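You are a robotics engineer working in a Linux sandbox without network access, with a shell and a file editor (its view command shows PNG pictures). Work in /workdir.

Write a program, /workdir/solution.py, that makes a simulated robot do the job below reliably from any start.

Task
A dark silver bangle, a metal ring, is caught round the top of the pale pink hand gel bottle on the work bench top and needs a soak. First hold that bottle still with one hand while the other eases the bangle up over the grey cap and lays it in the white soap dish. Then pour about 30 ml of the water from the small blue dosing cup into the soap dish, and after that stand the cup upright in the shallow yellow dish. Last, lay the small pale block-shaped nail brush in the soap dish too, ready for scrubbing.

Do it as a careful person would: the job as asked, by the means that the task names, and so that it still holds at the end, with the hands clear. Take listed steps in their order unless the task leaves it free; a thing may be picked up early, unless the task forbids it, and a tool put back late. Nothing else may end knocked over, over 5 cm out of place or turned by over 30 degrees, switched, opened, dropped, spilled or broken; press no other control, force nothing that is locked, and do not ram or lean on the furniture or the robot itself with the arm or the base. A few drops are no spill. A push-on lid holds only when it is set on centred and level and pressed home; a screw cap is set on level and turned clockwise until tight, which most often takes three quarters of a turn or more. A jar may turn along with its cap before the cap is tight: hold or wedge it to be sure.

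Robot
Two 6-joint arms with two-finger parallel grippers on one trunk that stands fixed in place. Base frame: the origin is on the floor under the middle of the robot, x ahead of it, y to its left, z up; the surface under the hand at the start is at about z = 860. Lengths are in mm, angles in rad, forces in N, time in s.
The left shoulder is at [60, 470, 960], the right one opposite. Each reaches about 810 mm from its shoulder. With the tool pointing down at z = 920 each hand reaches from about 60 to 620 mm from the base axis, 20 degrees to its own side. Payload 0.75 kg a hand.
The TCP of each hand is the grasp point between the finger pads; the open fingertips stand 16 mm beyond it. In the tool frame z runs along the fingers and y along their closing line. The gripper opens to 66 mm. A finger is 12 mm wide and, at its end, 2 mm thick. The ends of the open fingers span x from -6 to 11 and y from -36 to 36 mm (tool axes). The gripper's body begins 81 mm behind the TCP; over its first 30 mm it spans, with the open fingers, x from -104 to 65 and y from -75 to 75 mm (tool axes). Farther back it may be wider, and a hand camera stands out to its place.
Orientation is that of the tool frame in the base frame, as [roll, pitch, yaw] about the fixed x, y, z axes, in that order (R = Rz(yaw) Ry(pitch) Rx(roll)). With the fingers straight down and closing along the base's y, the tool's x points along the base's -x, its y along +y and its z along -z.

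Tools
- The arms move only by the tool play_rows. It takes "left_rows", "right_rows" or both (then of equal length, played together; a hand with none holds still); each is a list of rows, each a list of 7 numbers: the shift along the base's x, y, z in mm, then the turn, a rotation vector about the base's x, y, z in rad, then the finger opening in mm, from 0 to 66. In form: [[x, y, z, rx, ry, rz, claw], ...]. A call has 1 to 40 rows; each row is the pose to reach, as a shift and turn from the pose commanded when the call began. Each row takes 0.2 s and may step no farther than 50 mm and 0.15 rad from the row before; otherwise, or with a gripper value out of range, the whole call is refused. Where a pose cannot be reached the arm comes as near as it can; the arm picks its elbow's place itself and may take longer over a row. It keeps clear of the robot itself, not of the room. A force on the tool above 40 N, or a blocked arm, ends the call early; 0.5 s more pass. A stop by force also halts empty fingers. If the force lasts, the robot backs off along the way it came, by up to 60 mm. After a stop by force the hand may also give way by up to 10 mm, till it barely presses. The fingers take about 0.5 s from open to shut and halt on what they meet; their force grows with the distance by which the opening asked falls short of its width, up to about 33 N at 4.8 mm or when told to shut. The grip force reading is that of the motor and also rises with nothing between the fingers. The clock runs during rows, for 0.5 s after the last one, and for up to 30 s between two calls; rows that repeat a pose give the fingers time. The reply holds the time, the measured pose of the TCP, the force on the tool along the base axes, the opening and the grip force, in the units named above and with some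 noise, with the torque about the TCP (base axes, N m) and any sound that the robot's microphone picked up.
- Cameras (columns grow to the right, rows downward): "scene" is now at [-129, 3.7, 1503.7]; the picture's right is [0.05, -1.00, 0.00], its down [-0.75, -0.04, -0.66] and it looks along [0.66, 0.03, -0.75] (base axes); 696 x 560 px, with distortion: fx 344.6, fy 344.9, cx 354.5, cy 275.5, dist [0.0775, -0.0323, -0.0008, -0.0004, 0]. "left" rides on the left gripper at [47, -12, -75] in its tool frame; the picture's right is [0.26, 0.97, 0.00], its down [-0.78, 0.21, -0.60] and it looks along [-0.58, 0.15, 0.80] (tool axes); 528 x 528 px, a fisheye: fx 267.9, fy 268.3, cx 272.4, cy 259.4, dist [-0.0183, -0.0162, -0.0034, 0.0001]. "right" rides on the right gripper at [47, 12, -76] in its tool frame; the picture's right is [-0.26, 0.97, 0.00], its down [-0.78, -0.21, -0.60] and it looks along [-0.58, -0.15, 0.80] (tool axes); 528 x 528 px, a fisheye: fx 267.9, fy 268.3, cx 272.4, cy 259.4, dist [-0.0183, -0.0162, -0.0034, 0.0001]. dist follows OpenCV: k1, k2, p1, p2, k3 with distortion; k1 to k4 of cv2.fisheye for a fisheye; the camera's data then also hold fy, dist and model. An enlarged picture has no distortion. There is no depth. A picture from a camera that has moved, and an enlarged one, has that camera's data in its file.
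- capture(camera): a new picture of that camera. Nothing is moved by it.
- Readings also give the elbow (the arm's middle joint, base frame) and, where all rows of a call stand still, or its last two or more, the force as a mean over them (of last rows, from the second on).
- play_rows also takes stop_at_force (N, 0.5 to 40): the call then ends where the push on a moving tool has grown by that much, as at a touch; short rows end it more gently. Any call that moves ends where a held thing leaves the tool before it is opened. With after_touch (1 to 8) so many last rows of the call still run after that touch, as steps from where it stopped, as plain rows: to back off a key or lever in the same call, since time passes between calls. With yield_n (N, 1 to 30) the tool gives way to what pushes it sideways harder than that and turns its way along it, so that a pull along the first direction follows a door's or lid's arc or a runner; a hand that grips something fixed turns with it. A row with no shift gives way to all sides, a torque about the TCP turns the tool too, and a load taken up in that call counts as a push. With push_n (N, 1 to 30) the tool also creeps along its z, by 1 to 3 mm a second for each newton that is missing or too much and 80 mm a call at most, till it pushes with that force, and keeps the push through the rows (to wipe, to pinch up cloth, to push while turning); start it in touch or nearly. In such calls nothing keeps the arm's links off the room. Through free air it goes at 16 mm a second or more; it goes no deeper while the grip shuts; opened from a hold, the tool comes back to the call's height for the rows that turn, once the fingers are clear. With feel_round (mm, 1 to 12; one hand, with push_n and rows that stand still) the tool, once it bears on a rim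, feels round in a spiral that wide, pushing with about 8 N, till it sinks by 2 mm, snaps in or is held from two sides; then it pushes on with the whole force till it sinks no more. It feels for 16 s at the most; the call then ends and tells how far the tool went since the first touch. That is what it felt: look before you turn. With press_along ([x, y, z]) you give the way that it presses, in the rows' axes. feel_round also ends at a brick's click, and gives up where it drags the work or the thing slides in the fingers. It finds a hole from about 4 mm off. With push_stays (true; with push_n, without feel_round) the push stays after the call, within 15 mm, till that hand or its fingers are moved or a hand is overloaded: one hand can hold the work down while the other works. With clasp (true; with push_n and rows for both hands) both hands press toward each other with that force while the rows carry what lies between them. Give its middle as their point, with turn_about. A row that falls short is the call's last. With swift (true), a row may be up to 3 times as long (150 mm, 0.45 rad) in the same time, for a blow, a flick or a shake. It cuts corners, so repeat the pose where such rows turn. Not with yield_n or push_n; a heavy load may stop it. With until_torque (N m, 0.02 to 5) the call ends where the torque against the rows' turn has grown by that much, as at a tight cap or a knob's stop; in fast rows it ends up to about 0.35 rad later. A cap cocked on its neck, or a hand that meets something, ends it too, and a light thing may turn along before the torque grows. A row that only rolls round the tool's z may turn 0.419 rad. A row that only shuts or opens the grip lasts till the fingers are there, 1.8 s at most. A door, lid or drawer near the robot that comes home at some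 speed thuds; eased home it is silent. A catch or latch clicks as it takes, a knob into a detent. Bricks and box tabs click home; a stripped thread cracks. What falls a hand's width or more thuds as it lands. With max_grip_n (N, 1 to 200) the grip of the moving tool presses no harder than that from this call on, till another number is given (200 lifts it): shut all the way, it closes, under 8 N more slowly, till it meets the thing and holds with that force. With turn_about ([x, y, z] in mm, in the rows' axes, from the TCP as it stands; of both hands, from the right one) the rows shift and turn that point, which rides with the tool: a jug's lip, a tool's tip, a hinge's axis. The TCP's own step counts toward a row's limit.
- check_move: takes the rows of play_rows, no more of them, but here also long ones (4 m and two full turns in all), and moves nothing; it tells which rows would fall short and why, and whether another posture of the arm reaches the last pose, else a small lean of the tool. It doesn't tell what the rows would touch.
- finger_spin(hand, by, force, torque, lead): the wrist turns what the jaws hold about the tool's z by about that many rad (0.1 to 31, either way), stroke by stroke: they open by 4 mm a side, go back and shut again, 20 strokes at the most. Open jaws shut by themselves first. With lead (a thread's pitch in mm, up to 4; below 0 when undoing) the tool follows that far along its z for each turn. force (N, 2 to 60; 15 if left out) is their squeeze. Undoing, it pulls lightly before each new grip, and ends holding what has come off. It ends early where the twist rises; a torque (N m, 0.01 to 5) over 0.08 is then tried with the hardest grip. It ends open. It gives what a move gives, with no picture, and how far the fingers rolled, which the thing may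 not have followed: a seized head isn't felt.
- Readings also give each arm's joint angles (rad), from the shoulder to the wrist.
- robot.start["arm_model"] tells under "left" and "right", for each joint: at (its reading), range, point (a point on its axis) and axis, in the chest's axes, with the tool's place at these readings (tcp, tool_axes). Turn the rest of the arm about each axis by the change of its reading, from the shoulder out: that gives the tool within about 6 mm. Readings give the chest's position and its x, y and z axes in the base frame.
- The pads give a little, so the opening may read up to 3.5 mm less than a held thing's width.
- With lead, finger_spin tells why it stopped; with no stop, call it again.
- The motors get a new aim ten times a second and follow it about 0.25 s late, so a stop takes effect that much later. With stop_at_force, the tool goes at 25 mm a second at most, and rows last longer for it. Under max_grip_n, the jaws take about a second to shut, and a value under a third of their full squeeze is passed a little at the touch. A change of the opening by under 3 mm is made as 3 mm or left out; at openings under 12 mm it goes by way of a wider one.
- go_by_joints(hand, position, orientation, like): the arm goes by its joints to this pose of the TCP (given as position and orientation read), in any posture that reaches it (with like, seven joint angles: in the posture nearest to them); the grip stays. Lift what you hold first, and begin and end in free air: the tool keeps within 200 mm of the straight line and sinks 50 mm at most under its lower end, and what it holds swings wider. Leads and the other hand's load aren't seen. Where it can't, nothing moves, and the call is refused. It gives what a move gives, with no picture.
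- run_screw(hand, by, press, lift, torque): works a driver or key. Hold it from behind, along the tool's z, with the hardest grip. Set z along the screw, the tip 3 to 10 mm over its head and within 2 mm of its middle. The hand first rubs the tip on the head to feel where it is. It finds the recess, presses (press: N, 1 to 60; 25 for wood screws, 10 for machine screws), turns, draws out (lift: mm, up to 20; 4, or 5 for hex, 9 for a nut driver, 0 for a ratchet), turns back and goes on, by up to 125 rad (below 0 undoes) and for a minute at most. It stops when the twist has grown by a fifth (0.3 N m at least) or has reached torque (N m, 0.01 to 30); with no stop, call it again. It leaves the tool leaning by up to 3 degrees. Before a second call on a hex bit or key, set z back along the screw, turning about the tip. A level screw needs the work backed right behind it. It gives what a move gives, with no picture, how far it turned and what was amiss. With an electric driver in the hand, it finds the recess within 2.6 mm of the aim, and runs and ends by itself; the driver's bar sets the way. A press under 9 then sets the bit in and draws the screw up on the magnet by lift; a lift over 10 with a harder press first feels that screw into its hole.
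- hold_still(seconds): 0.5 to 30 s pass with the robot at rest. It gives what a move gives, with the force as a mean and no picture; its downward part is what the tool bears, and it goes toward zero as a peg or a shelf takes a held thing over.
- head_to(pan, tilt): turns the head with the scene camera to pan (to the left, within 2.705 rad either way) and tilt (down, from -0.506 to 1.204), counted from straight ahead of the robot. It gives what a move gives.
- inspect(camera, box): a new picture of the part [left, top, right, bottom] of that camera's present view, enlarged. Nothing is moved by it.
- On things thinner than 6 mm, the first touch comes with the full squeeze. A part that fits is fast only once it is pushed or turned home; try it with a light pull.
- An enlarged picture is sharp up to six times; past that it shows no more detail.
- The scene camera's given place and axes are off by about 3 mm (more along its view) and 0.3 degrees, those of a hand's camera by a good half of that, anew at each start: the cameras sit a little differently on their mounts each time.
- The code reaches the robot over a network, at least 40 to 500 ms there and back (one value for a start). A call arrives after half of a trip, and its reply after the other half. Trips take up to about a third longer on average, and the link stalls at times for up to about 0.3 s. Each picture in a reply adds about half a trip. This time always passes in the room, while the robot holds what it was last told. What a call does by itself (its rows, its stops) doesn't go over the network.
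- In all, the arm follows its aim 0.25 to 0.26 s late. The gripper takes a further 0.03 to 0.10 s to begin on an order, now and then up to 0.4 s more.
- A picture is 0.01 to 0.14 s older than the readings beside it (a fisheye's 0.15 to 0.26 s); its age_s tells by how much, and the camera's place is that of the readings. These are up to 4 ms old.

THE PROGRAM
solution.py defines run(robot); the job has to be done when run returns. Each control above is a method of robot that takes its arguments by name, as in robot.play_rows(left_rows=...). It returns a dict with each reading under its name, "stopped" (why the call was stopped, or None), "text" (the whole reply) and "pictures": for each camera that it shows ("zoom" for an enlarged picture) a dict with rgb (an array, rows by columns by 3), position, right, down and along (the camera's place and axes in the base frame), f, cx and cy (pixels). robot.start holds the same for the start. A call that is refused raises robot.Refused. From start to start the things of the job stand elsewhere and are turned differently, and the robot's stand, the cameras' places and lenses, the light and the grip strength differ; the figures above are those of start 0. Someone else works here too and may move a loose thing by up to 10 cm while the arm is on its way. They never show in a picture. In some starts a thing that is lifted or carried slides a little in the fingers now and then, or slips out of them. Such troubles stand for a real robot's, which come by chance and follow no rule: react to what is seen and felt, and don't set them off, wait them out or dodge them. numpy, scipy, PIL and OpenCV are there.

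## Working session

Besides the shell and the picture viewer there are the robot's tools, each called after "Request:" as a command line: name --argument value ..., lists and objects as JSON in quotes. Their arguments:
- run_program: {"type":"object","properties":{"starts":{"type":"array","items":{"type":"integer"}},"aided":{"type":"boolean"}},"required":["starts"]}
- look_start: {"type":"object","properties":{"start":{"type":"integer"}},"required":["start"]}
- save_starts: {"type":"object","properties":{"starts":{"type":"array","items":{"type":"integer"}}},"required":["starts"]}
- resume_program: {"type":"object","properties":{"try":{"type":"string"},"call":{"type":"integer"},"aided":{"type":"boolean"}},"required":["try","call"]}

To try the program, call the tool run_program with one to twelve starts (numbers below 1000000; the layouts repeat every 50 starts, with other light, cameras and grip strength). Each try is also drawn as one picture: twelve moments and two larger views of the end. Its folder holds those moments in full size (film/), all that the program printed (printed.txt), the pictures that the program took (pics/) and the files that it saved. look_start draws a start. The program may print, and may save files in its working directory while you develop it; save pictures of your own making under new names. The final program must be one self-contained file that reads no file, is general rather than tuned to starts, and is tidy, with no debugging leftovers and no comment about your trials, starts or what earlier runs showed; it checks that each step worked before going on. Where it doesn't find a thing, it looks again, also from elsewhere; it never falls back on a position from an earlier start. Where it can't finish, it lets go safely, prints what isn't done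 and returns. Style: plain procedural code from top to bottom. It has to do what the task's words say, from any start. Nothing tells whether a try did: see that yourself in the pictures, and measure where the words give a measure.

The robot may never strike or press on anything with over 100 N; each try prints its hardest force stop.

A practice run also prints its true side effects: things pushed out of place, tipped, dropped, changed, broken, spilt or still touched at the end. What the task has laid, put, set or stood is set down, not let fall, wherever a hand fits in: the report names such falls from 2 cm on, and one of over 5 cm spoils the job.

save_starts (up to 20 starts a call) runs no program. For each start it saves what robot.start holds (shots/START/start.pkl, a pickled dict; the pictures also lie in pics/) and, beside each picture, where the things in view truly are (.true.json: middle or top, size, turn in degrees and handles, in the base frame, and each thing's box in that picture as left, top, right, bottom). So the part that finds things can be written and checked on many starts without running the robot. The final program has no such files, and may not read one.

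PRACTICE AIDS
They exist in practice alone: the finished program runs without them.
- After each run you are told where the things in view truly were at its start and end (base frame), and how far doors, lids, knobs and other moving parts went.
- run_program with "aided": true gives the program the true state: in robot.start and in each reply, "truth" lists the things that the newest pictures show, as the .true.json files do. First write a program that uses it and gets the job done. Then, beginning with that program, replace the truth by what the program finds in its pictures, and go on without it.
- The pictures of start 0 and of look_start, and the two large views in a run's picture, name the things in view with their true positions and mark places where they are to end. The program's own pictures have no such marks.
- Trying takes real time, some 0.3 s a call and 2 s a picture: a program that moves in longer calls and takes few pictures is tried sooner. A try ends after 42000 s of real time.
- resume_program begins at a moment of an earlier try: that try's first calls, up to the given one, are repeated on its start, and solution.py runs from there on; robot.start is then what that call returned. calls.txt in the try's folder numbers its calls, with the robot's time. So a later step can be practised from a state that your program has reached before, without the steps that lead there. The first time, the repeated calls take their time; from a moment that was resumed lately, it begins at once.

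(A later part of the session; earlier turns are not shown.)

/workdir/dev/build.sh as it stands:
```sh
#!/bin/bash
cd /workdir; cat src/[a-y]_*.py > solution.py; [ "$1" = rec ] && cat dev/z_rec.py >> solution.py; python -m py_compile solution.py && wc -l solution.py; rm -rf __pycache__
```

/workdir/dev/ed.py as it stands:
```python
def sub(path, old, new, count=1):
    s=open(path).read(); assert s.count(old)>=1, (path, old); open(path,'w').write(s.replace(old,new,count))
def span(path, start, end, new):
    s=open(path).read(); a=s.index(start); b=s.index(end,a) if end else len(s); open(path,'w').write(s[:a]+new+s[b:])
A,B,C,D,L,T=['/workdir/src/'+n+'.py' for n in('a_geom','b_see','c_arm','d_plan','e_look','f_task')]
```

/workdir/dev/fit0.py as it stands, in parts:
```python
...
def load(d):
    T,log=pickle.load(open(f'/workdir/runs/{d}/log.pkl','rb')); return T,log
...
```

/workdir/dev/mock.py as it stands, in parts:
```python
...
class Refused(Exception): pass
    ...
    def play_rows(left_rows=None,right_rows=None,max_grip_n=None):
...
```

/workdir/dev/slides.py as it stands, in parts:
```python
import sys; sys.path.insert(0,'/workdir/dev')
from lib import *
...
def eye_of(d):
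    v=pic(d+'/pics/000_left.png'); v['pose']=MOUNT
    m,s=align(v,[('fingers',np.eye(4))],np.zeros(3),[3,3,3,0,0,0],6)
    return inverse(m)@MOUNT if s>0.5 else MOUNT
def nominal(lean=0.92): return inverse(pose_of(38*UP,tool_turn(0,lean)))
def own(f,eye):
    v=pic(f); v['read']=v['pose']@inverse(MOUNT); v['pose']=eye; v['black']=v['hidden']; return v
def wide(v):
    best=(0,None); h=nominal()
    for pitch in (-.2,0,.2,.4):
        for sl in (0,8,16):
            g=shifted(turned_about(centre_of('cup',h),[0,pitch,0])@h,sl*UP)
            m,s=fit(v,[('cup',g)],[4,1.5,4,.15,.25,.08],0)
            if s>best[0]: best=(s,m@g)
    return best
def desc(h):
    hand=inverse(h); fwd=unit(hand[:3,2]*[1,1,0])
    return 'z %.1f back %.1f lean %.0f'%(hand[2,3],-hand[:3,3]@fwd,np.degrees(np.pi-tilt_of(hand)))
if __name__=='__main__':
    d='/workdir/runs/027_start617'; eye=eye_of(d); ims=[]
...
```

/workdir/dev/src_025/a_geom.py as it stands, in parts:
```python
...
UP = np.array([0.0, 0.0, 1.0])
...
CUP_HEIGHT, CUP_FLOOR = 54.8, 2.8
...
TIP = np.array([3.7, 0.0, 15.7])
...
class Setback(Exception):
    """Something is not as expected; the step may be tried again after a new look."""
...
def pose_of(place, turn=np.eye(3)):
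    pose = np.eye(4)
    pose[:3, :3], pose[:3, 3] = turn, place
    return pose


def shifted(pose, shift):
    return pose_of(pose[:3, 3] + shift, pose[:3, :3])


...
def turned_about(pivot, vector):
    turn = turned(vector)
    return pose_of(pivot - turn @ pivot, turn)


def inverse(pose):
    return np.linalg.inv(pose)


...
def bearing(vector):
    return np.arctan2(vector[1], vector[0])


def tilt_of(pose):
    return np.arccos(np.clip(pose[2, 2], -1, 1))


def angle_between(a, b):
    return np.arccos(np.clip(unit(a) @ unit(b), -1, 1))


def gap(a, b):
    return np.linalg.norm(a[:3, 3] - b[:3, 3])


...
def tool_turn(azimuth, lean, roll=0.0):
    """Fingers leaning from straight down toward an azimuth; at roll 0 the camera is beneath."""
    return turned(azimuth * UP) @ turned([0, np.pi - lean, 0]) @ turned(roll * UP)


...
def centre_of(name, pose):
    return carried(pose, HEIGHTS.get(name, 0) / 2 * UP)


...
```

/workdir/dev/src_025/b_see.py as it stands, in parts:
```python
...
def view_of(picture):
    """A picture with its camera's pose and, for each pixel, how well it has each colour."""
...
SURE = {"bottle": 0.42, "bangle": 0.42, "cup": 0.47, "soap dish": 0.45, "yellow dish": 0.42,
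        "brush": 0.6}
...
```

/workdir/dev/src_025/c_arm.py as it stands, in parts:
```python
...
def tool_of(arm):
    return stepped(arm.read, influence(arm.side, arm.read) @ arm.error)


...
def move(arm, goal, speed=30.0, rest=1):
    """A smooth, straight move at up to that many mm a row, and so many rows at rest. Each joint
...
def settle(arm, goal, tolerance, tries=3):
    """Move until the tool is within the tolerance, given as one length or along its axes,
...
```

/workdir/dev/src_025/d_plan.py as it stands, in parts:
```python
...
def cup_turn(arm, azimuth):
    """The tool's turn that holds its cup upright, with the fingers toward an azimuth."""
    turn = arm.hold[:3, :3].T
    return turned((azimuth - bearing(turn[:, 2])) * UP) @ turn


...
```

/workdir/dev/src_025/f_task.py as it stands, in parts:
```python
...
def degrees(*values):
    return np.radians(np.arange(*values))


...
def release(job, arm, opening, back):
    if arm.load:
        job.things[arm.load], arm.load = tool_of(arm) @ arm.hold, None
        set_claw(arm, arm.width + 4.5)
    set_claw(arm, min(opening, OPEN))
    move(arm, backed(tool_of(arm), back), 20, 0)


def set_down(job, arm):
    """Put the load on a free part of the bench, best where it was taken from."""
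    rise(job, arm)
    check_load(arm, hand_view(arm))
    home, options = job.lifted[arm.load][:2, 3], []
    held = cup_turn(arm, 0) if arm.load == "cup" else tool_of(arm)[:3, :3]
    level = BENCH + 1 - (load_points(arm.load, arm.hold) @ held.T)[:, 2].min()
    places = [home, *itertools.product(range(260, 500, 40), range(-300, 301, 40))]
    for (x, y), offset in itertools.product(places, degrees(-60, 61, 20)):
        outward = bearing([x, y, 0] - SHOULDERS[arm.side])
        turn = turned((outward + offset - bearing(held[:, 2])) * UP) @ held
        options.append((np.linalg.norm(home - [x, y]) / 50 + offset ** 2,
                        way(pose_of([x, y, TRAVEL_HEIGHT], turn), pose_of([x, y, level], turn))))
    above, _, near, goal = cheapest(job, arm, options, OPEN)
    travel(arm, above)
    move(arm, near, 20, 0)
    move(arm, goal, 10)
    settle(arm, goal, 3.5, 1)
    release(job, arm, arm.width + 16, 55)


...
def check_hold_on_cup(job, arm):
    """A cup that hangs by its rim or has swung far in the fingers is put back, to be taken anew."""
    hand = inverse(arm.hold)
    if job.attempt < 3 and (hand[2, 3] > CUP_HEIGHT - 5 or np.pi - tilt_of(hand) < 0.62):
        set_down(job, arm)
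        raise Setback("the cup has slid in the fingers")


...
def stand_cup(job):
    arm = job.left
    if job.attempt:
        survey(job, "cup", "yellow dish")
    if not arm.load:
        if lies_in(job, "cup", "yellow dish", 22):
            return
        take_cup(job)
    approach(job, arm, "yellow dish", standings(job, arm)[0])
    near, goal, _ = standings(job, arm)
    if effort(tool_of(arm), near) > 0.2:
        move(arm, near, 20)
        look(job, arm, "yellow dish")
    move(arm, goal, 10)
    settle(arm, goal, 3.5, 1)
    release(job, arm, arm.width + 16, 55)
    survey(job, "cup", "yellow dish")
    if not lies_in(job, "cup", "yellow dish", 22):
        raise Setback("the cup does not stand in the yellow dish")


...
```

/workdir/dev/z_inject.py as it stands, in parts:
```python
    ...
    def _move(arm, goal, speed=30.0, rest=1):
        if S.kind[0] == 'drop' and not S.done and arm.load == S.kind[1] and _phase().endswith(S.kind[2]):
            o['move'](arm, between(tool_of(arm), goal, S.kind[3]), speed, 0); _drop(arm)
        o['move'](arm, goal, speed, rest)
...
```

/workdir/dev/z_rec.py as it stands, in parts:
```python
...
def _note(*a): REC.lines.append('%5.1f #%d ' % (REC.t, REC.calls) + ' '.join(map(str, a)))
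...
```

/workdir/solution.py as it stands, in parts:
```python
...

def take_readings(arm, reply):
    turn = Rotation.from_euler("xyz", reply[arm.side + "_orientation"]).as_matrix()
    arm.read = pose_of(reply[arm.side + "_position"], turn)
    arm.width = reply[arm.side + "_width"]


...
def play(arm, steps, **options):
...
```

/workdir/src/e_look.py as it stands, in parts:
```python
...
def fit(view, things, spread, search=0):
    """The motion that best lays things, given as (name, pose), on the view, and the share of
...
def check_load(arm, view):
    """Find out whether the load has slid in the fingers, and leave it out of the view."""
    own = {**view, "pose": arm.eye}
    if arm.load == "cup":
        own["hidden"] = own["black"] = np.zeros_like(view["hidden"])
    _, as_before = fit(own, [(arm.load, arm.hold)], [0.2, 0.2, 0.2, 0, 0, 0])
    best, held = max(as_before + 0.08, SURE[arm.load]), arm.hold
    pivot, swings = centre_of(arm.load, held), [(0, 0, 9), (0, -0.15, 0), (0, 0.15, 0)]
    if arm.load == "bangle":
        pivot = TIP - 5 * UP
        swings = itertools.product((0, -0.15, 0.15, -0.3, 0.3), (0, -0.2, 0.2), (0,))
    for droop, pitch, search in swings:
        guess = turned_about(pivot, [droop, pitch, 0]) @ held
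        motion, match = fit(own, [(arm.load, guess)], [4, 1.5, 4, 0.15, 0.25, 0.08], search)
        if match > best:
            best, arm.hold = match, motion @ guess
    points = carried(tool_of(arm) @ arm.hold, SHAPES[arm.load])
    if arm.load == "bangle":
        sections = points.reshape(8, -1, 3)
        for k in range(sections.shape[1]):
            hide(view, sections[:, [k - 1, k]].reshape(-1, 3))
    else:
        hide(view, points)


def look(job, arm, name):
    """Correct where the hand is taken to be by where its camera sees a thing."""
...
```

View /workdir/view/a.png

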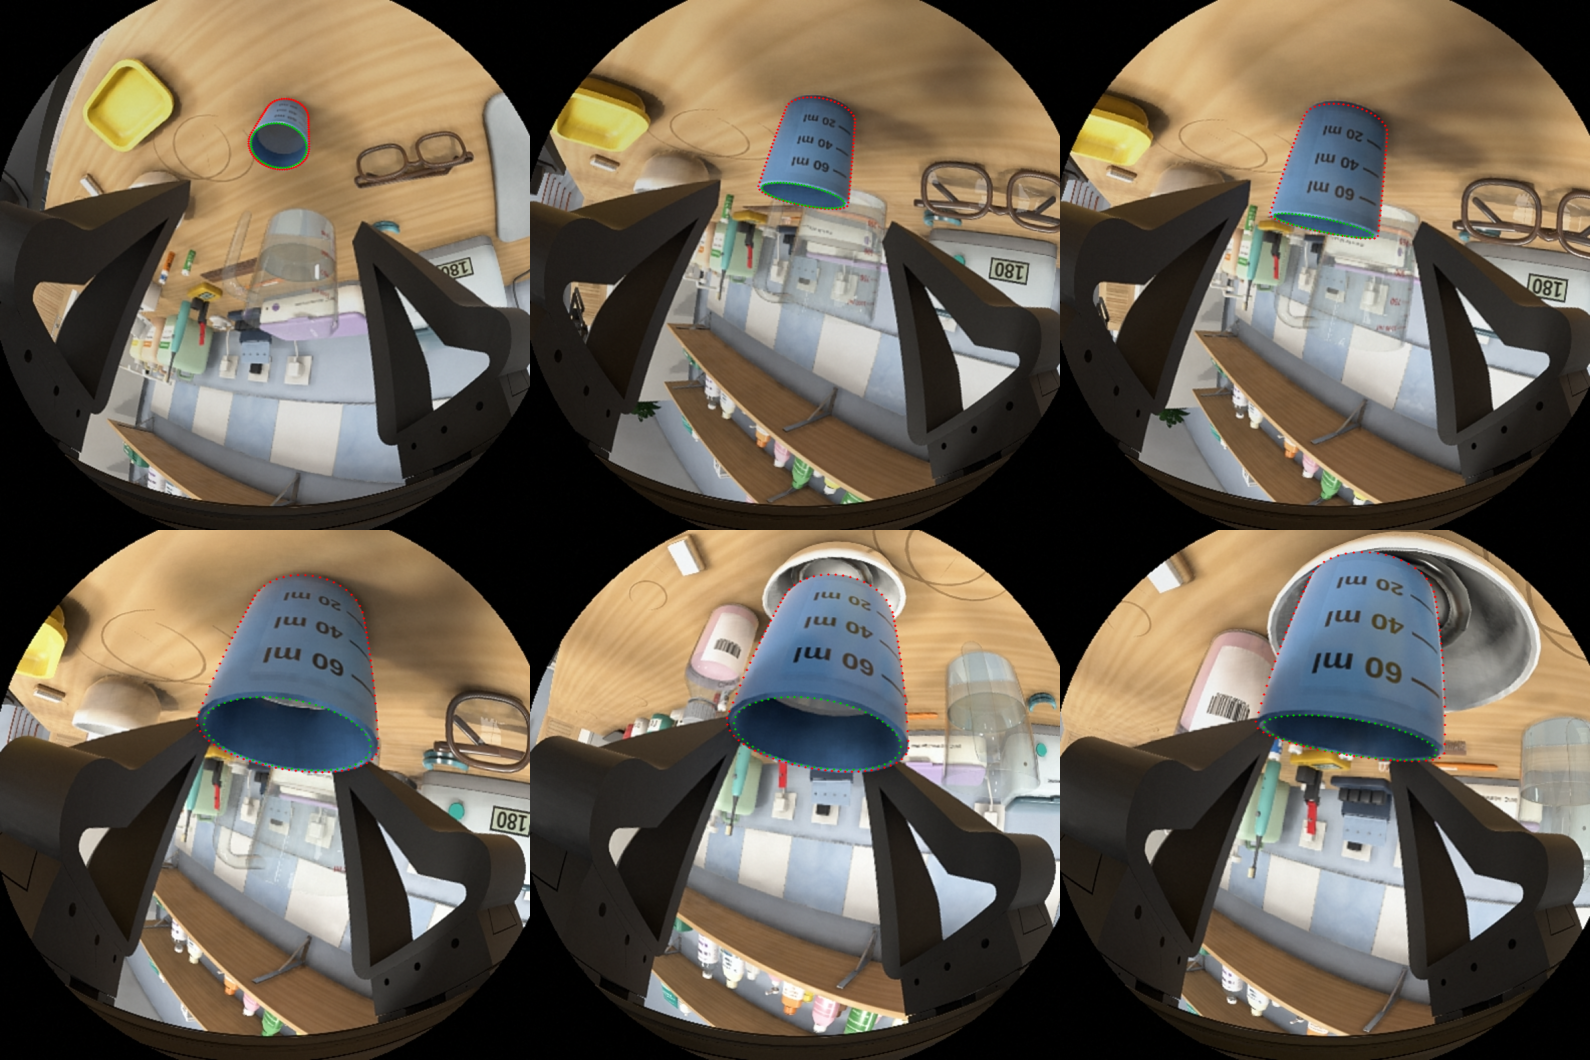

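```bash
cd /workdir; export OMP_NUM_THREADS=1 OPENBLAS_NUM_THREADS=1
cat runs/02[0-5]_start*/log.txt | grep HOLD | python -c "
import sys,re,numpy as np
D={}
for l in sys.stdin:
    m=re.search(r' (cup|brush|bangle) matches ([\d.]+)>([\d.]+)',l); D.setdefault(m[1],[]).append(max(float(m[2]),float(m[3])))
for k,v in D.items(): print(k,len(v),np.percentile(v,[0,2,5,10,25,50,75,100]).round(2))
"
cat > dev/slides2.py <<'EOF'
import sys; sys.path.insert(0,'/workdir/dev')
from slides import *
from multiprocessing import Pool
def one(d):
    eye=eye_of(d); out=[]; h=nominal()
    for f in sorted(glob.glob(d+'/pics/*_left.png'))[1:]:
        v=own(f,eye)
        if v['colour']['blue'][40:260,200:380].mean()<0.45: continue
        best=(0,None)
        for pitch,search in ((0,0),(0,27),(-.3,27),(.3,27)):
            g=turned_about(centre_of('cup',h),[0,pitch,0])@h
            m,s=fit(v,[('cup',g)],[6,1.5,6,.15,.25,.08],search)
            if s>best[0]: best=(s,m@g)
            if best[0]>.7: break
        if best[0]>.5: h=best[1]
        out.append('%.2f %s'%(best[0],desc(best[1]).replace('z ','').replace(' back ','/').replace(' lean ','/')))
    return d[-3:]+': '+' | '.join(out)
if __name__=='__main__':
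    for l in Pool(4).map(one,[d for r in sys.argv[1:] for d in sorted(glob.glob(f'/workdir/runs/{r}_start*'))]): print(l)
EOF
nproc; time python dev/slides2.py 026 027
```

```text
1
504: 
506: 0.84 39.4/-0.9/58 | 0.86 39.6/-0.8/58 | 0.83 39.5/-1.1/57
508: 
513: 0.74 35.2/-1.9/58 | 0.76 35.2/-1.9/57 | 0.80 35.2/-2.0/57
514: 0.76 39.5/-2.8/55
519: 
522: 
523: 0.83 37.3/-1.5/57 | 0.79 37.6/-0.9/59 | 0.87 37.1/-1.7/56
531: 0.85 36.7/-2.4/52 | 0.85 36.8/-2.3/52 | 0.80 36.9/-2.5/52
537: 0.78 36.8/-0.1/58 | 0.77 36.7/-0.2/57 | 0.80 36.0/-1.3/55
540: 0.75 37.4/-1.9/55 | 0.81 37.4/-2.0/55 | 0.79 37.4/-2.0/55
541: 0.84 37.3/-1.9/55 | 0.81 37.4/-1.9/55 | 0.81 37.3/-2.0/54
600: 
601: 
603: 0.80 33.9/-8.5/51 | 0.82 33.9/-8.5/51 | 0.81 33.9/-8.5/50
607: 
609: 
615: 0.81 45.0/-1.5/49 | 0.77 44.8/-1.6/50 | 0.83 44.3/-3.3/46
617: 0.82 60.3/-13.3/42 | 0.86 60.5/-13.3/42 | 0.87 62.8/-14.5/54
620: 0.78 37.1/0.9/52
621: 
626: 0.74 39.4/-3.3/51 | 0.78 39.4/-3.2/51 | 0.73 39.6/-3.1/51
628: 0.89 37.2/-0.8/55 | 0.83 37.4/-0.6/56 | 0.81 37.3/-0.8/54
630: 0.78 32.3/-9.6/48Traceback (most recent call last):
  File "<string>", line 5, in <module>
    m=re.search(r' (cup|brush|bangle) matches ([\d.]+)>([\d.]+)',l); D.setdefault(m[1],[]).append(max(float(m[2]),float(m[3])))
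                                                                                  ~^^^
TypeError: 'NoneType' object is not subscriptable

real	0m12.559s
user	0m21.215s
sys	0m1.606s
```

```bash
cd /workdir; export OMP_NUM_THREADS=1 OPENBLAS_NUM_THREADS=1
grep HOLD runs/02[0-5]_start*/log.txt | python -c "
import sys,re,numpy as np
D={}
for l in sys.stdin:
    m=re.search(r' (cup|brush|bangle) matches ([\d.]+)>([\d.]+)',l)
    if not m: continue
    b=max(float(m[2]),float(m[3])); D.setdefault(m[1],[]).append(b)
    if b<{'cup':.6,'brush':.62,'bangle':.44}[m[1]]: print(l.strip()[5:].replace('/log.txt','')[:150])
for k,v in D.items(): print(k,len(v),np.percentile(v,[0,2,5,10,25,50,75,100]).round(2))
" | tail -40
sed -i "s/\['blue'\]\[40:260,200:380\].mean()<0.45/['blue'][130:250,230:340].mean()<0.6/" dev/slides2.py; python dev/slides2.py 026 027
```

```text
021_start402:274.3 #132 HOLD 97 lay_brush/lay_in_soap_dish/look brush matches 0.34>0.60 kept w 23.1
bangle 128 [0.6  0.66 0.69 0.71 0.73 0.78 0.82 0.96]
cup 312 [0.65 0.69 0.71 0.73 0.76 0.78 0.81 0.88]
brush 159 [0.6  0.67 0.78 0.82 0.89 0.93 0.96 0.99]
504: 0.44 48.9/16.2/63 | 0.74 35.7/-0.6/56 | 0.80 35.7/-0.8/55 | 0.78 35.7/-0.8/55 | 0.75 35.4/-1.3/55 | 0.73 35.6/-0.9/55
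506: 0.47 31.9/-10.9/36 | 0.78 39.6/-0.9/58 | 0.83 39.3/-1.0/58 | 0.86 39.6/-0.8/58 | 0.84 39.3/-1.4/57 | 0.76 39.4/-1.3/57
508: 0.54 59.8/12.0/54 | 0.72 35.6/-0.5/56 | 0.82 35.6/-0.5/56 | 0.80 35.6/-0.5/56 | 0.80 35.5/-0.7/55 | 0.76 35.6/-0.7/55
513: 0.48 37.1/-6.1/38 | 0.75 35.3/-1.7/58 | 0.75 35.2/-1.9/58 | 0.76 35.2/-1.9/57 | 0.81 35.2/-1.9/57 | 0.75 35.5/-1.6/58
514: 0.57 51.0/22.2/62 | 0.78 39.4/-2.9/54 | 0.76 39.5/-2.8/55 | 0.77 39.5/-2.8/54 | 0.77 39.5/-2.8/54 | 0.74 39.6/-2.7/55
519: 0.44 41.4/-3.0/34 | 0.82 35.1/0.7/59 | 0.79 35.1/0.7/59 | 0.76 35.1/0.7/59 | 0.83 34.9/0.4/57 | 0.78 34.9/0.4/57
522: 0.51 62.0/3.7/55 | 0.72 35.0/1.4/51 | 0.82 34.9/1.2/51 | 0.81 35.0/1.3/51 | 0.79 35.0/1.3/51 | 0.75 35.1/1.4/51
523: 0.43 61.0/3.1/52 | 0.83 37.3/-1.5/57 | 0.79 37.6/-0.9/59 | 0.87 37.1/-1.7/56
531: 0.51 49.7/0.5/41 | 0.79 36.7/-2.5/52 | 0.86 36.8/-2.4/52 | 0.85 36.8/-2.3/52 | 0.80 36.8/-2.5/52 | 0.78 36.9/-2.5/52
537: 0.45 44.4/8.3/62 | 0.75 36.0/-1.3/55 | 0.78 36.8/-0.1/58 | 0.78 36.6/-0.2/57 | 0.80 36.0/-1.3/55 | 0.73 36.7/-0.1/57
540: 0.47 41.1/4.0/68 | 0.70 37.2/-2.5/55 | 0.76 37.4/-1.9/55 | 0.80 37.4/-2.0/55 | 0.78 37.4/-2.1/55 | 0.77 37.4/-2.1/55
541: 0.44 45.0/12.5/67 | 0.79 37.3/-1.9/55 | 0.84 37.4/-1.9/55 | 0.82 37.4/-1.9/55 | 0.81 37.3/-2.0/55 | 0.78 37.3/-2.1/54
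600: 0.49 60.0/-0.0/54 | 0.74 36.3/-2.1/51 | 0.76 36.4/-1.9/51 | 0.78 36.4/-2.0/51 | 0.78 36.4/-2.1/51 | 0.71 36.4/-2.1/51
601: 0.44 35.3/-6.8/34 | 0.78 35.4/0.8/55 | 0.83 35.4/0.9/55 | 0.84 35.5/0.9/55 | 0.84 35.4/0.6/54
603: 0.46 26.4/-13.8/32 | 0.72 35.0/-4.5/50 | 0.82 33.8/-8.5/50 | 0.79 34.1/-8.5/51 | 0.81 33.9/-8.6/50 | 0.74 33.9/-8.5/51
607: 0.46 43.5/9.5/64 | 0.77 36.9/0.4/52 | 0.77 36.2/-0.7/51 | 0.83 36.6/-0.2/51 | 0.81 36.4/-0.7/50 | 0.75 36.9/0.2/52
609: 0.43 34.8/-11.2/37 | 0.75 36.3/0.4/54 | 0.79 36.5/0.5/54 | 0.78 36.5/0.5/54 | 0.84 36.4/0.3/53 | 0.74 36.4/0.3/54
615: 0.54 41.2/2.1/63 | 0.79 36.9/-0.1/55 | 0.81 45.0/-1.5/49 | 0.76 44.7/-1.6/50 | 0.84 44.3/-3.3/46 | 0.71 43.6/-3.5/48
617: 0.43 39.6/-1.7/68 | 0.82 60.3/-13.3/42 | 0.86 60.5/-13.3/42 | 0.87 62.8/-14.5/54
620: 0.42 48.3/-1.6/38 | 0.76 36.9/0.6/51 | 0.78 37.1/0.9/52 | 0.74 37.0/0.7/52 | 0.78 37.1/0.8/52 | 0.75 37.0/0.7/52
621: 0.73 36.7/-0.1/56 | 0.77 36.7/-0.2/56 | 0.77 36.8/-0.1/56 | 0.81 36.6/-0.2/55
626: 0.47 46.9/2.0/44 | 0.72 39.6/-3.0/51 | 0.74 39.3/-3.4/51 | 0.78 39.4/-3.2/51 | 0.74 39.6/-3.2/51 | 0.71 39.7/-2.9/51
628: 0.77 37.0/-1.2/54 | 0.89 37.2/-0.8/55 | 0.84 37.3/-0.7/55 | 0.82 37.3/-0.8/54 | 0.82 37.2/-1.0/54
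630: 0.43 44.3/0.1/34 | 0.76 36.8/-0.8/54 | 0.82 36.8/-0.8/55 | 0.78 35.9/-3.5/52 | 0.78 32.3/-9.6/48
```

Request:
resume_program --try "runs/027_start617" --call 62 --aided true

```text
start 617: the program ran to its end; ended at 131 s after 3 calls; force stops 0; side effects: dosecup is still touched; picture: runs/029_start617/film.png
truly, at the start (base frame, mm): hand gel bottle middle [440.0, -150.0, 926.0], turned 90.0 degrees; silver bangle middle [440.0, -150.0, 955.0], turned 90.0 degrees; soap dish top [435.0, -17.0, 865.0], turned -91.0 degrees; dosing cup middle [456.0, 197.0, 888.0], turned 26.0 degrees; soap dish middle [435.0, -17.0, 883.0], turned -91.0 degrees; coin dish top [322.0, 81.0, 863.0], turned -98.0 degrees; nail brush middle [337.0, -113.0, 866.0], turned -26.0 degrees; hand gel bottle cap middle [440.0, -150.0, 988.0], turned 90.0 degrees; coin dish middle [322.0, 81.0, 870.0], turned -98.0 degrees; rechargeable battery middle [550.0, -170.0, 885.0], turned 90.0 degrees; rechargeable battery middle [550.0, -270.0, 885.0], turned 90.0 degrees; rechargeable battery middle [570.0, -220.0, 885.0], turned 90.0 degrees; rechargeable battery middle [570.0, -120.0, 885.0], turned 90.0 degrees; rechargeable battery middle [570.0, -320.0, 885.0], turned 90.0 degrees; measuring jug middle [600.0, 100.0, 932.0], turned -170.0 degrees; folded glasses middle [560.0, 290.0, 881.0], turned -98.0 degrees
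truly, at the end (base frame, mm): hand gel bottle middle [441.0, -148.0, 927.0], turned 90.0 degrees; silver bangle middle [434.0, -20.0, 872.0], turned 58.0 degrees; soap dish top [435.0, -17.0, 865.0], turned -91.0 degrees; dosing cup middle [456.0, 197.0, 888.0], turned 27.0 degrees; soap dish middle [435.0, -17.0, 883.0], turned -91.0 degrees; coin dish top [322.0, 81.0, 863.0], turned -98.0 degrees; nail brush middle [337.0, -113.0, 866.0], turned -26.0 degrees; folded glasses middle [560.0, 290.0, 881.0], turned -98.0 degrees; coin dish middle [322.0, 81.0, 870.0], turned -98.0 degrees; measuring jug middle [600.0, 100.0, 932.0], turned -170.0 degrees; gum shield middle [663.0, 206.0, 867.0], turned 110.0 degrees; ultrasonic start button middle [747.0, 220.0, 910.0], slid to -0.0 (shut 0.0, open 3.0); rechargeable battery middle [570.0, -120.0, 885.0], turned 90.0 degrees; hand gel bottle cap middle [441.0, -148.0, 989.0], turned 90.0 degrees; comb middle [660.0, -100.0, 862.0], turned -92.0 degrees; dental drawer middle [432.0, -100.0, 665.0], slid to 0.0 (shut 0.0, open 350.0)
truly, parts that move: alarm test button slides from 0 (shut) to 3 (open) mm: -0 at the start, -0 to -0 on the way, -0 at the end; alarm battery cover turns from 0 (shut) to 165 (open) degrees: 165 at the start, 165 to 165 on the way, 165 at the end; dental drawer slides from 0 (shut) to 350 (open) mm: 0 at the start, 0 to 0 on the way, 0 at the end; ultrasonic start button slides from 0 (shut) to 3 (open) mm: -0 at the start, -0 to -0 on the way, -0 at the end; pegs drawer slides from 0 (shut) to 350 (open) mm: 0 at the start, 0 to 0 on the way, 0 at the end
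{'left_position': [457.8, 184.5, 898.0], 'left_orientation': [-3.135, 0.937, 2.134], 'left_contact_force': [-9.6, 4.1, 2.5], 'left_mean force': [-8.82, 5.03, 3.08], 'left_wrist_torque': [0.02, -0.1, 0.12], 'left_width': 46.0, 'left_grip_force': 9.7, 'left_elbow': [185.1, 409.9, 1232.8]} 131.0
[{'name': 'soap dish', 'top': [435.0, -17.0, 865.0], 'size': [70.0, 50.0], 'yaw': -91.0}, {'name': 'dosing cup', 'centre': [456.0, 197.0, 888.0], 'size': [52.0, 51.0, 55.0], 'yaw': 27.0, 'tilt': 0, 'foot_top_z': [860.0, 915.0]}, {'name': 'soap dish', 'centre': [435.0, -17.0, 883.0], 'size': [116.0, 90.0, 47.0], 'yaw': -91.0, 'tilt': 0, 'foot_top_z': [860.0, 907.0]}]
[{'name': 'soap dish', 'top': [435.0, -17.0, 865.0], 'size': [70.0, 50.0], 'yaw': -91.0}, {'name': 'dosing cup', 'centre': [456.0, 197.0, 888.0], 'size': [52.0, 51.0, 55.0], 'yaw': 27.0, 'tilt': 0, 'foot_top_z': [860.0, 915.0]}, {'name': 'soap dish', 'centre': [435.0, -17.0, 883.0], 'size': [116.0, 90.0, 47.0], 'yaw': -91.0, 'tilt': 0, 'foot_top_z': [860.0, 907.0]}]
```

```bash
cd /workdir; export OMP_NUM_THREADS=1 OPENBLAS_NUM_THREADS=1; python - <<'EOF'
import sys; sys.path.insert(0,'/workdir/dev')
from slides import *
eye=eye_of('/workdir/runs/027_start617'); f=sorted(glob.glob('/workdir/runs/029_start617/pics/*_left.png'))[-1]
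v=own(f,eye); s,h=wide(v); print(f,s,desc(h))
EOF
cat dev/z_inject.py; cat dev/inject.py; grep -n "^def \|^class " dev/mock.py | head -30
```

```text
/workdir/runs/029_start617/pics/083_left.png 0.7625710751706537 z 36.4 back -3.3 lean 55


# ======================= development fault harness (not part of the final program)
_DISHES = __DISHES__
_PLAN = __PLAN__
def _inject():
    g = globals(); o = {k: g[k] for k in ('move', 'run', 'seen_from_head', 'look', 'reach', 'check_hold_on_cup')}; S = SimpleNamespace(kind=None, done=False)
    def _drop(arm):
        S.done = True; _note('INJECT drop', arm.load, 'at', tool_of(arm)[:3, 3] - BENCH * UP)
        for w in (arm.width + 18, arm.width + 18, 0): arm.robot.play_rows(**{arm.side + '_rows': [[0, 0, 0, 0, 0, 0, float(min(w, 66))]]})
        play(arm, [np.zeros(6)])
    def _move(arm, goal, speed=30.0, rest=1):
        if S.kind[0] == 'drop' and not S.done and arm.load == S.kind[1] and _phase().endswith(S.kind[2]):
            o['move'](arm, between(tool_of(arm), goal, S.kind[3]), speed, 0); _drop(arm)
        o['move'](arm, goal, speed, rest)
    def _seen_from_head(job, scene, name):
        if S.kind[0] == 'blind' and name in S.kind[1] and name not in job.lifted: return None
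        return o['seen_from_head'](job, scene, name)
    def _look(job, arm, name):
        if S.kind[0] == 'stuck' and arm.load == S.kind[1]: raise Setback('injected')
        if S.kind[0] == 'once' and not S.done and (arm.load, name) == S.kind[1:]:
            S.n = getattr(S, 'n', 0) + 1
            if S.n == 2: S.done = True; raise Setback('injected once')
        o['look'](job, arm, name)
    def _reach(job, arm, name, near, goal, tolerance):
        if S.kind[0] == 'hold' and name == 'cup' and not S.done:
            S.done = True; m = shifted(turned_about(goal[:3, 3], np.radians(S.kind[2]) * unit(np.cross(UP, goal[:3, 2]))), S.kind[1] * UP); near, goal = m @ near, m @ goal
        o['reach'](job, arm, name, near, goal, tolerance)
    def _check_hold_on_cup(job, arm):
        h = inverse(arm.hold); _note('CUPHOLD h %.1f lean %.1f' % (h[2, 3], 180 - np.degrees(tilt_of(h))))
        if S.kind[0] == 'second' and not S.done and 'pour_water/pour' in _phase():
            S.done = True; set_down(job, arm); raise Setback('injected slide')
        o['check_hold_on_cup'](job, arm)
    def _run(robot):
        c = [t['centre'] for t in robot.start['truth'] if t['name'] == 'soap dish' and 'centre' in t][0]
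        S.kind = _PLAN[min(_PLAN, key=lambda i: np.hypot(*np.subtract(_DISHES[i], c[:2])))]; print('INJECT', S.kind); o['run'](robot)
    g.update(move=_move, run=_run, seen_from_head=_seen_from_head, look=_look, reach=_reach, check_hold_on_cup=_check_hold_on_cup)
_inject()
# usage: inject.py "{layout: kind}"  -> solution.py with recorder and fault harness
import sys,os,pickle
plan=eval(sys.argv[1]); L=pickle.load(open('/workdir/dev/layouts.pkl','rb'))
os.system('/workdir/dev/build.sh rec')
open('/workdir/solution.py','a').write(open('/workdir/dev/z_inject.py').read().replace('__PLAN__',repr(plan)).replace('__DISHES__',repr({i:[float(v) for v in L[i][0]['soap dish'][:2,3]] for i in plan})))
5:def clutter_pts(th):
16:def stand_of(i): return tuple([t for t in L[i][1] if t['name']=='measuring jug' and 'centre' in t][0]['centre'][:2])
18:class Refused(Exception): pass
19:def trial(i,verbose=False,change=None):
97:def show(r,all=False):
```

```bash
cd /workdir; export OMP_NUM_THREADS=1 OPENBLAS_NUM_THREADS=1
python - <<'EOF'
import json,glob
for i in (7,0,41,17):
    s=set()
    for f in glob.glob(f'shots/{i}/pics/*.true.json'):
        for t in json.load(open(f))['things']:
            if 'alarm' in t['name'] and 'centre' in t: s.add((t['name'],tuple(t['centre'])))
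    print(i,sorted(s))
EOF
python - <<'EOF'
import cv2,numpy as np,glob
d='runs/027_start607/pics/'; fs=sorted(glob.glob(d+'*_scene.png')); print([f[-13:] for f in fs])
ims=[cv2.imread(f,0).astype(np.float32) for f in fs[1:]]
for f,im in zip(fs[1:],ims):
    out=[]
    for (x0,y0,x1,y1) in ((490,215,545,255),(200,160,330,215)):
        out.append(np.round(cv2.phaseCorrelate(ims[0][y0:y1,x0:x1].copy(),im[y0:y1,x0:x1].copy())[0],2))
    print(f[-13:],out)
EOF
```

```text
7 []
0 []
41 [('alarm test button', (603.0, -412.0, 937.0))]
17 []
['000_scene.png', '005_scene.png', '061_scene.png', '067_scene.png', '098_scene.png', '112_scene.png', '115_scene.png', '142_scene.png']
005_scene.png [array([0., 0.]), array([0.5, 0. ])]
061_scene.png [array([0.01, 0.03]), array([ 0.52, -0.  ])]
067_scene.png [array([0.03, 0.06]), array([ 0.53, -0.01])]
098_scene.png [array([ 0.02, -0.01]), array([ 0.45, -0.09])]
112_scene.png [array([ 0.04, -0.01]), array([ 0.52, -0.02])]
115_scene.png [array([0.06, 0.03]), array([0.51, 0.01])]
142_scene.png [array([0.06, 0.02]), array([ 0.49, -0.03])]
```

View /workdir/runs/027_start607/film.png

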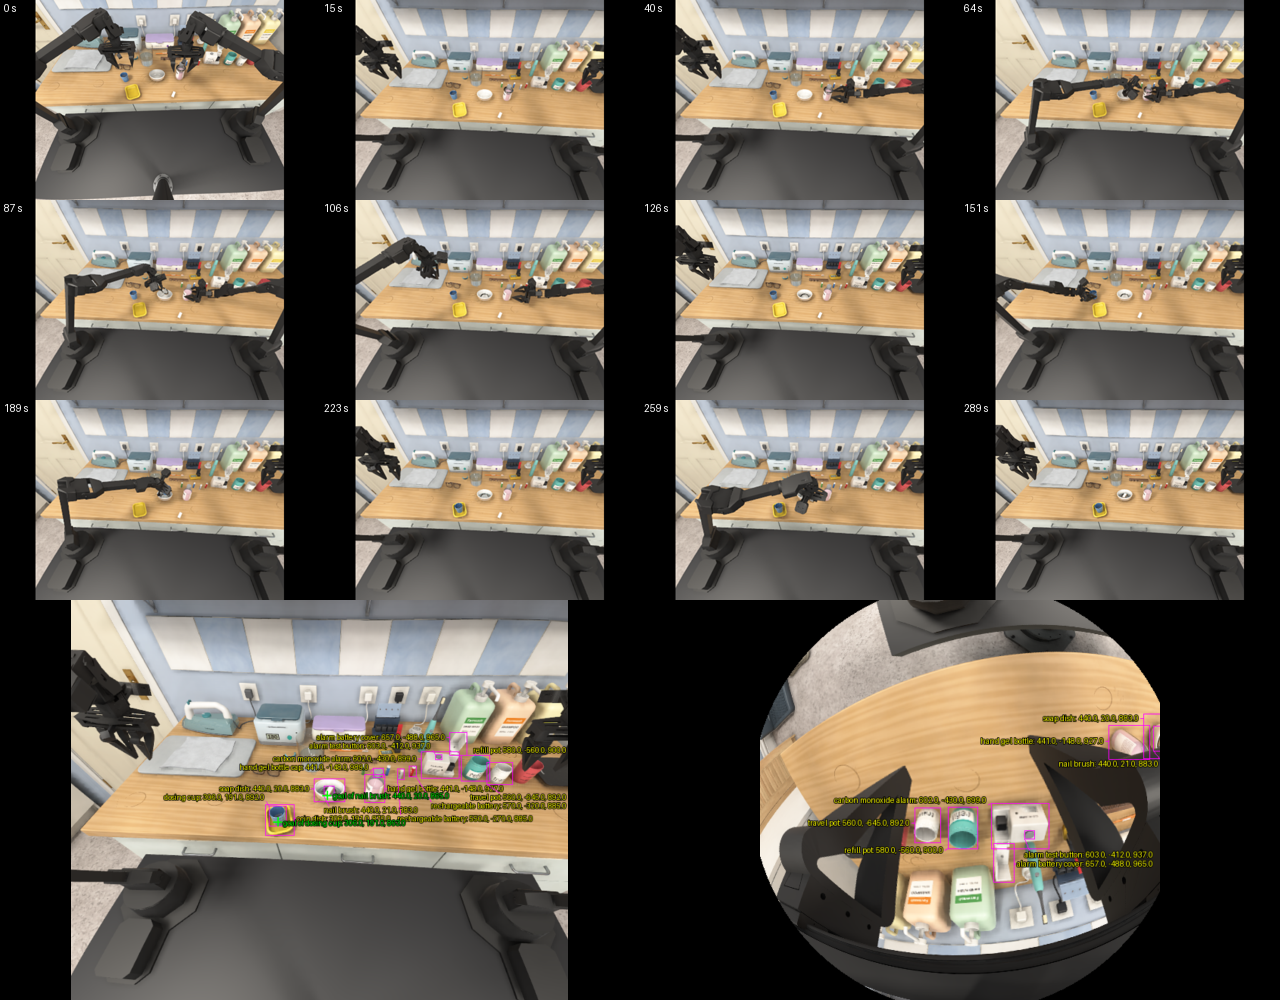

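```bash
cd /workdir; export OMP_NUM_THREADS=1 OPENBLAS_NUM_THREADS=1; cp -r src dev/src_026
python - <<'EOF'
import sys; sys.path.insert(0,'dev')
from ed import *
sub(L, '''        swings = itertools.product((0, -0.15, 0.15, -0.3, 0.3), (0, -0.2, 0.2), (0,))
    for droop''', '''        swings = itertools.product((0, -0.15, 0.15, -0.3, 0.3), (0, -0.2, 0.2), (0,))
    elif as_before < SURE[arm.load] + 0.12:
        swings += [(0, pitch, 36) for pitch in (0, -0.3, 0.3)]
    for droop''')
sub(T, '''def set_down(job, arm):
    """Put the load on a free part of the bench, best where it was taken from."""
''', '''def put(job, arm, goal, opening):
    move(arm, goal, 10)
    settle(arm, goal, 3.5, 1)
    release(job, arm, opening, 55)


def set_down(job, arm):
    """Put the load on a free part of the bench, best where it was taken from."""
''')
sub(T, '''    move(arm, near, 20, 0)
    move(arm, goal, 10)
    settle(arm, goal, 3.5, 1)
    release(job, arm, arm.width + 16, 55)
''', '''    move(arm, near, 20, 0)
    put(job, arm, goal, arm.width + 16)
''')
sub(T, '''        look(job, arm, "yellow dish")
    move(arm, goal, 10)
    settle(arm, goal, 3.5, 1)
    release(job, arm, arm.width + 16, 55)
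''', '''        look(job, arm, "yellow dish")
    put(job, arm, goal, arm.width + 16)
''')
sub(T, '''def put(job, arm, goal, opening):
    move(arm, goal, 10)
    settle(arm, goal, 3.5, 1)
    release(job, arm, opening, 55)
''', '''def put(job, arm, goal):
    move(arm, goal, 10)
    settle(arm, goal, 3.5, 1)
    release(job, arm, arm.width + 16, 55)
''')
s=open(T).read().replace('put(job, arm, goal, arm.width + 16)','put(job, arm, goal)'); open(T,'w').write(s)
sub(T, '''    hand = inverse(arm.hold)
    if job.attempt < 3 and (hand[2, 3] > CUP_HEIGHT - 5 or np.pi - tilt_of(hand) < 0.62):
        set_down(job, arm)
        raise Setback("the cup has slid in the fingers")
''', '''    hand, home = inverse(arm.hold), job.lifted["cup"]
    if job.attempt < 3 and (hand[2, 3] > CUP_HEIGHT - 5 or np.pi - tilt_of(hand) < 0.62):
        if gap(tool_of(arm) @ arm.hold, home) < 50:
            turn = cup_turn(arm, bearing(tool_of(arm)[:3, 2]))
            put(job, arm, pose_of(home[:3, 3] + UP - turn @ arm.hold[:3, 3], turn))
        else:
            set_down(job, arm)
        raise Setback("the cup has slid in the fingers")
''')
EOF
diff -r dev/src_026 src; time python dev/slides.py
```

```text
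diff -r dev/src_026/e_look.py src/e_look.py
244a245,246
>     elif as_before < SURE[arm.load] + 0.12:
>         swings += [(0, pitch, 36) for pitch in (0, -0.3, 0.3)]
diff -r dev/src_026/f_task.py src/f_task.py
48a49,54
> def put(job, arm, goal):
>     move(arm, goal, 10)
>     settle(arm, goal, 3.5, 1)
>     release(job, arm, arm.width + 16, 55)
> 
> 
65,67c71
<     move(arm, goal, 10)
<     settle(arm, goal, 3.5, 1)
<     release(job, arm, arm.width + 16, 55)
---
>     put(job, arm, goal)
252c256
<     hand = inverse(arm.hold)
---
>     hand, home = inverse(arm.hold), job.lifted["cup"]
254c258,262
<         set_down(job, arm)
---
>         if gap(tool_of(arm) @ arm.hold, home) < 50:
>             turn = cup_turn(arm, bearing(tool_of(arm)[:3, 2]))
>             put(job, arm, pose_of(home[:3, 3] + UP - turn @ arm.hold[:3, 3], turn))
>         else:
>             set_down(job, arm)
387,389c395
<     move(arm, goal, 10)
<     settle(arm, goal, 3.5, 1)
<     release(job, arm, arm.width + 16, 55)
---
>     put(job, arm, goal)
083_left.png wide 0.39 z 52.2 back 7.1 lean 44 | program z 60.4 back -13.3 lean 42 centre [11.59 -3.6  22.79]
087_left.png wide 0.38 z 49.5 back 0.9 lean 41 | program z 60.4 back -13.3 lean 42 centre [13.79 -4.38 17.32]
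090_left.png wide 0.41 z 46.2 back -1.7 lean 42 | program z 62.8 back -14.6 lean 54 centre [14.16  0.29 12.71]
095_left.png wide 0.32 z 47.4 back 3.2 lean 79 | program z 64.1 back -14.4 lean 58 centre [19.04 -3.46  6.97]
real	0m24.655s
user	0m24.462s
sys	0m0.156s
```

```bash
cd /workdir; export OMP_NUM_THREADS=1 OPENBLAS_NUM_THREADS=1; sed -n 1,25p dev/fits.py; cat > dev/holdtest.py <<'EOF'
import sys; sys.path.insert(0,'/workdir/dev')
from fits import *
name=sys.argv[1]; N=int(sys.argv[2]); rng=np.random.default_rng(1)
cases=[]
for run in sorted(glob.glob('/workdir/runs/023_start*')):
    for f in pickle.load(open(run+'/rec.pkl','rb'))['fits']:
        if 'check_load' in f['phase'] and f['things'][0][0]==name: cases.append((run[-3:],f))
bad=0; T=[]
for k in rng.permutation(len(cases)*3)[:N]:
    run,f=cases[k%len(cases)]; true=f['motion']@f['things'][0][1]; c=centre_of(name,true)
    if name=='cup': sh=[-rng.uniform(-3,26),0,-rng.uniform(-6,14)]; rot=[0,rng.uniform(-.35,.35),0]; piv=c
    elif name=='brush': sh=[rng.uniform(-16,16),0,-rng.uniform(0,7)]; rot=[0,rng.uniform(-.45,.45),0]; piv=TIP
    else: sh=[rng.uniform(-4,4),0,-rng.uniform(0,5)]; rot=[rng.uniform(-.5,.5),rng.uniform(-.4,.4),0]; piv=TIP-5*UP
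    wrong=shifted(turned_about(piv,rot),sh)@true
    v=view_of({**f['pic'],'rgb':cv2.imdecode(f['rgb'],1),'position':f['pic']['position']}); v['hidden']=cv2.imdecode(f['hidden'],0)
    arm=SimpleNamespace(side='left',load=name,hold=wrong,eye=f['pic']['pose'],error=np.zeros(12),read=pose_of([400,100,1000],tool_turn(0,.5)))
    t=time.time(); check_load(arm,v); T.append(time.time()-t)
    e=np.linalg.norm(centre_of(name,arm.hold)-c); a=np.degrees(angle_between(arm.hold[:3,2],true[:3,2]))
    if e>3 or a>6: bad+=1; print(run,'shift',np.round(sh),'rot',np.degrees(rot).round(),'start off %.0f'%np.linalg.norm(centre_of(name,wrong)-c),'-> off %.1f mm %.0f deg'%(e,a),'kept' if arm.hold is wrong else '')
print(name,'bad',bad,'of',N,'time',np.percentile(T,[50,100]))
EOF
timeout 560 python dev/holdtest.py cup 45
```

```text
# usage: fits.py run [indices or substring...] -> montage of recorded fits
import sys; sys.path.insert(0,'/workdir/dev')
from lib import *
def load(run):
    R=pickle.load(open(f'/workdir/runs/{run}/rec.pkl','rb')); return R
def view_from(f):
    v=view_of({**f['pic'],'rgb':cv2.imdecode(f['rgb'],1)}); v['pose']=f['pic']['pose']; v['hidden']=cv2.imdecode(f['hidden'],0); return v
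def drawn(f,label=''):
    v=view_from(f)
    im=overlay(v,[(n,f['motion']@p) for n,p in f['things']])
    if im.shape[1]>600: im=np.ascontiguousarray(im[:,68:628])
    cv2.putText(im,'%s %s %.2f'%(label,f['things'][0][0],f['match']),(5,22),0,.75,(255,0,255),2); return im
if __name__=='__main__':
    ims=[]
    for run in sys.argv[1].split(','):
        F=load(run)['fits']
        for k,f in enumerate(F):
            if any((a.isdigit() and int(a)==k) or (not a.isdigit() and a in f['phase']+':'+f['things'][0][0]) for a in sys.argv[2:]): ims.append(drawn(f,run.split('start')[1]+'/%d'%k))
    cols=min(len(ims),4 if len(ims)<=12 else 5); tile(ims,cols,min(528,1700//cols))
498 shift [-3.  0.  3.] rot [0. 0. 0.] start off 5 -> off 1.5 mm 7 deg 
cup bad 1 of 45 time [5.01 7.9 ]
```

```bash
cd /workdir; export OMP_NUM_THREADS=1 OPENBLAS_NUM_THREADS=1; timeout 280 python dev/holdtest.py brush 30; timeout 280 python dev/holdtest.py bangle 40
```

```text
463 shift [-6.  0. -5.] rot [  0. -17.   0.] start off 7 -> off 8.0 mm 21 deg 
481 shift [-4.  0. -1.] rot [  0. -15.   0.] start off 3 -> off 1.5 mm 16 deg 
481 shift [ 8.  0. -3.] rot [0. 7. 0.] start off 8 -> off 5.6 mm 5 deg 
brush bad 3 of 30 time [4.38 5.51]
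463 shift [-2.  0. -4.] rot [-17.  15.   0.] start off 13 -> off 4.2 mm 0 deg 
474 shift [-3.  0. -4.] rot [-19.  -6.   0.] start off 15 -> off 3.7 mm 8 deg 
481 shift [-2.  0. -2.] rot [ 25. -14.   0.] start off 14 -> off 14.1 mm 20 deg 
490 shift [-0.  0. -1.] rot [ 23. -22.   0.] start off 15 -> off 9.4 mm 15 deg 
bangle bad 4 of 40 time [0.86 1.08]
```

```bash
cd /workdir; export OMP_NUM_THREADS=1 OPENBLAS_NUM_THREADS=1
python - <<'EOF'
import sys; sys.path.insert(0,'dev')
from ed import *
sub(C, '''    take_readings(arm, reply)
    if arm.load and arm.width < 2.5:''', '''    take_readings(arm, arm.robot.hold_still(seconds=1) if arm.load and reply["stopped"] else reply)
    if arm.load and arm.width < 2.5:''')
sub('dev/z_inject.py', '''        if S.kind[0] == 'hold' and name == 'cup' and not S.done:
            S.done = True; m =''', '''        if S.kind[0] in ('hold', 'slid') and name == 'cup' and not S.done:
            S.done = True; S.nominal = inverse(goal) @ job.things['cup'] if S.kind[0] == 'slid' else None; m =''')
sub('dev/z_inject.py', '''    def _move(arm, goal, speed=30.0, rest=1):
''', '''    def _move(arm, goal, speed=30.0, rest=1):
        if getattr(S, 'nominal', None) is not None and arm.load == 'cup': arm.hold, S.nominal = S.nominal, None; _note('INJECT wrong hold')
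        if S.kind[0] == 'out' and not S.done and arm.load == 'cup':
            S.done = True; _note('INJECT slip out'); arm.claw = 64; play(arm, [np.zeros(6)]); o['move'](arm, shifted(goal, 20 * UP), speed, rest); arm.claw = 0
            arm.robot.play_rows(left_rows=[[0, 0, 0, 0, 0, 0, 0]]); play(arm, [np.zeros(6)])
''')
EOF
awk 'length>100' src/*.py; python dev/inject.py "{17:('none',), 32:('slid',20,-10), 35:('slid',19,8), 36:('slid',16,0), 38:('slid',22,-4), 39:('out',)}"
```

```text
1633 solution.py
```

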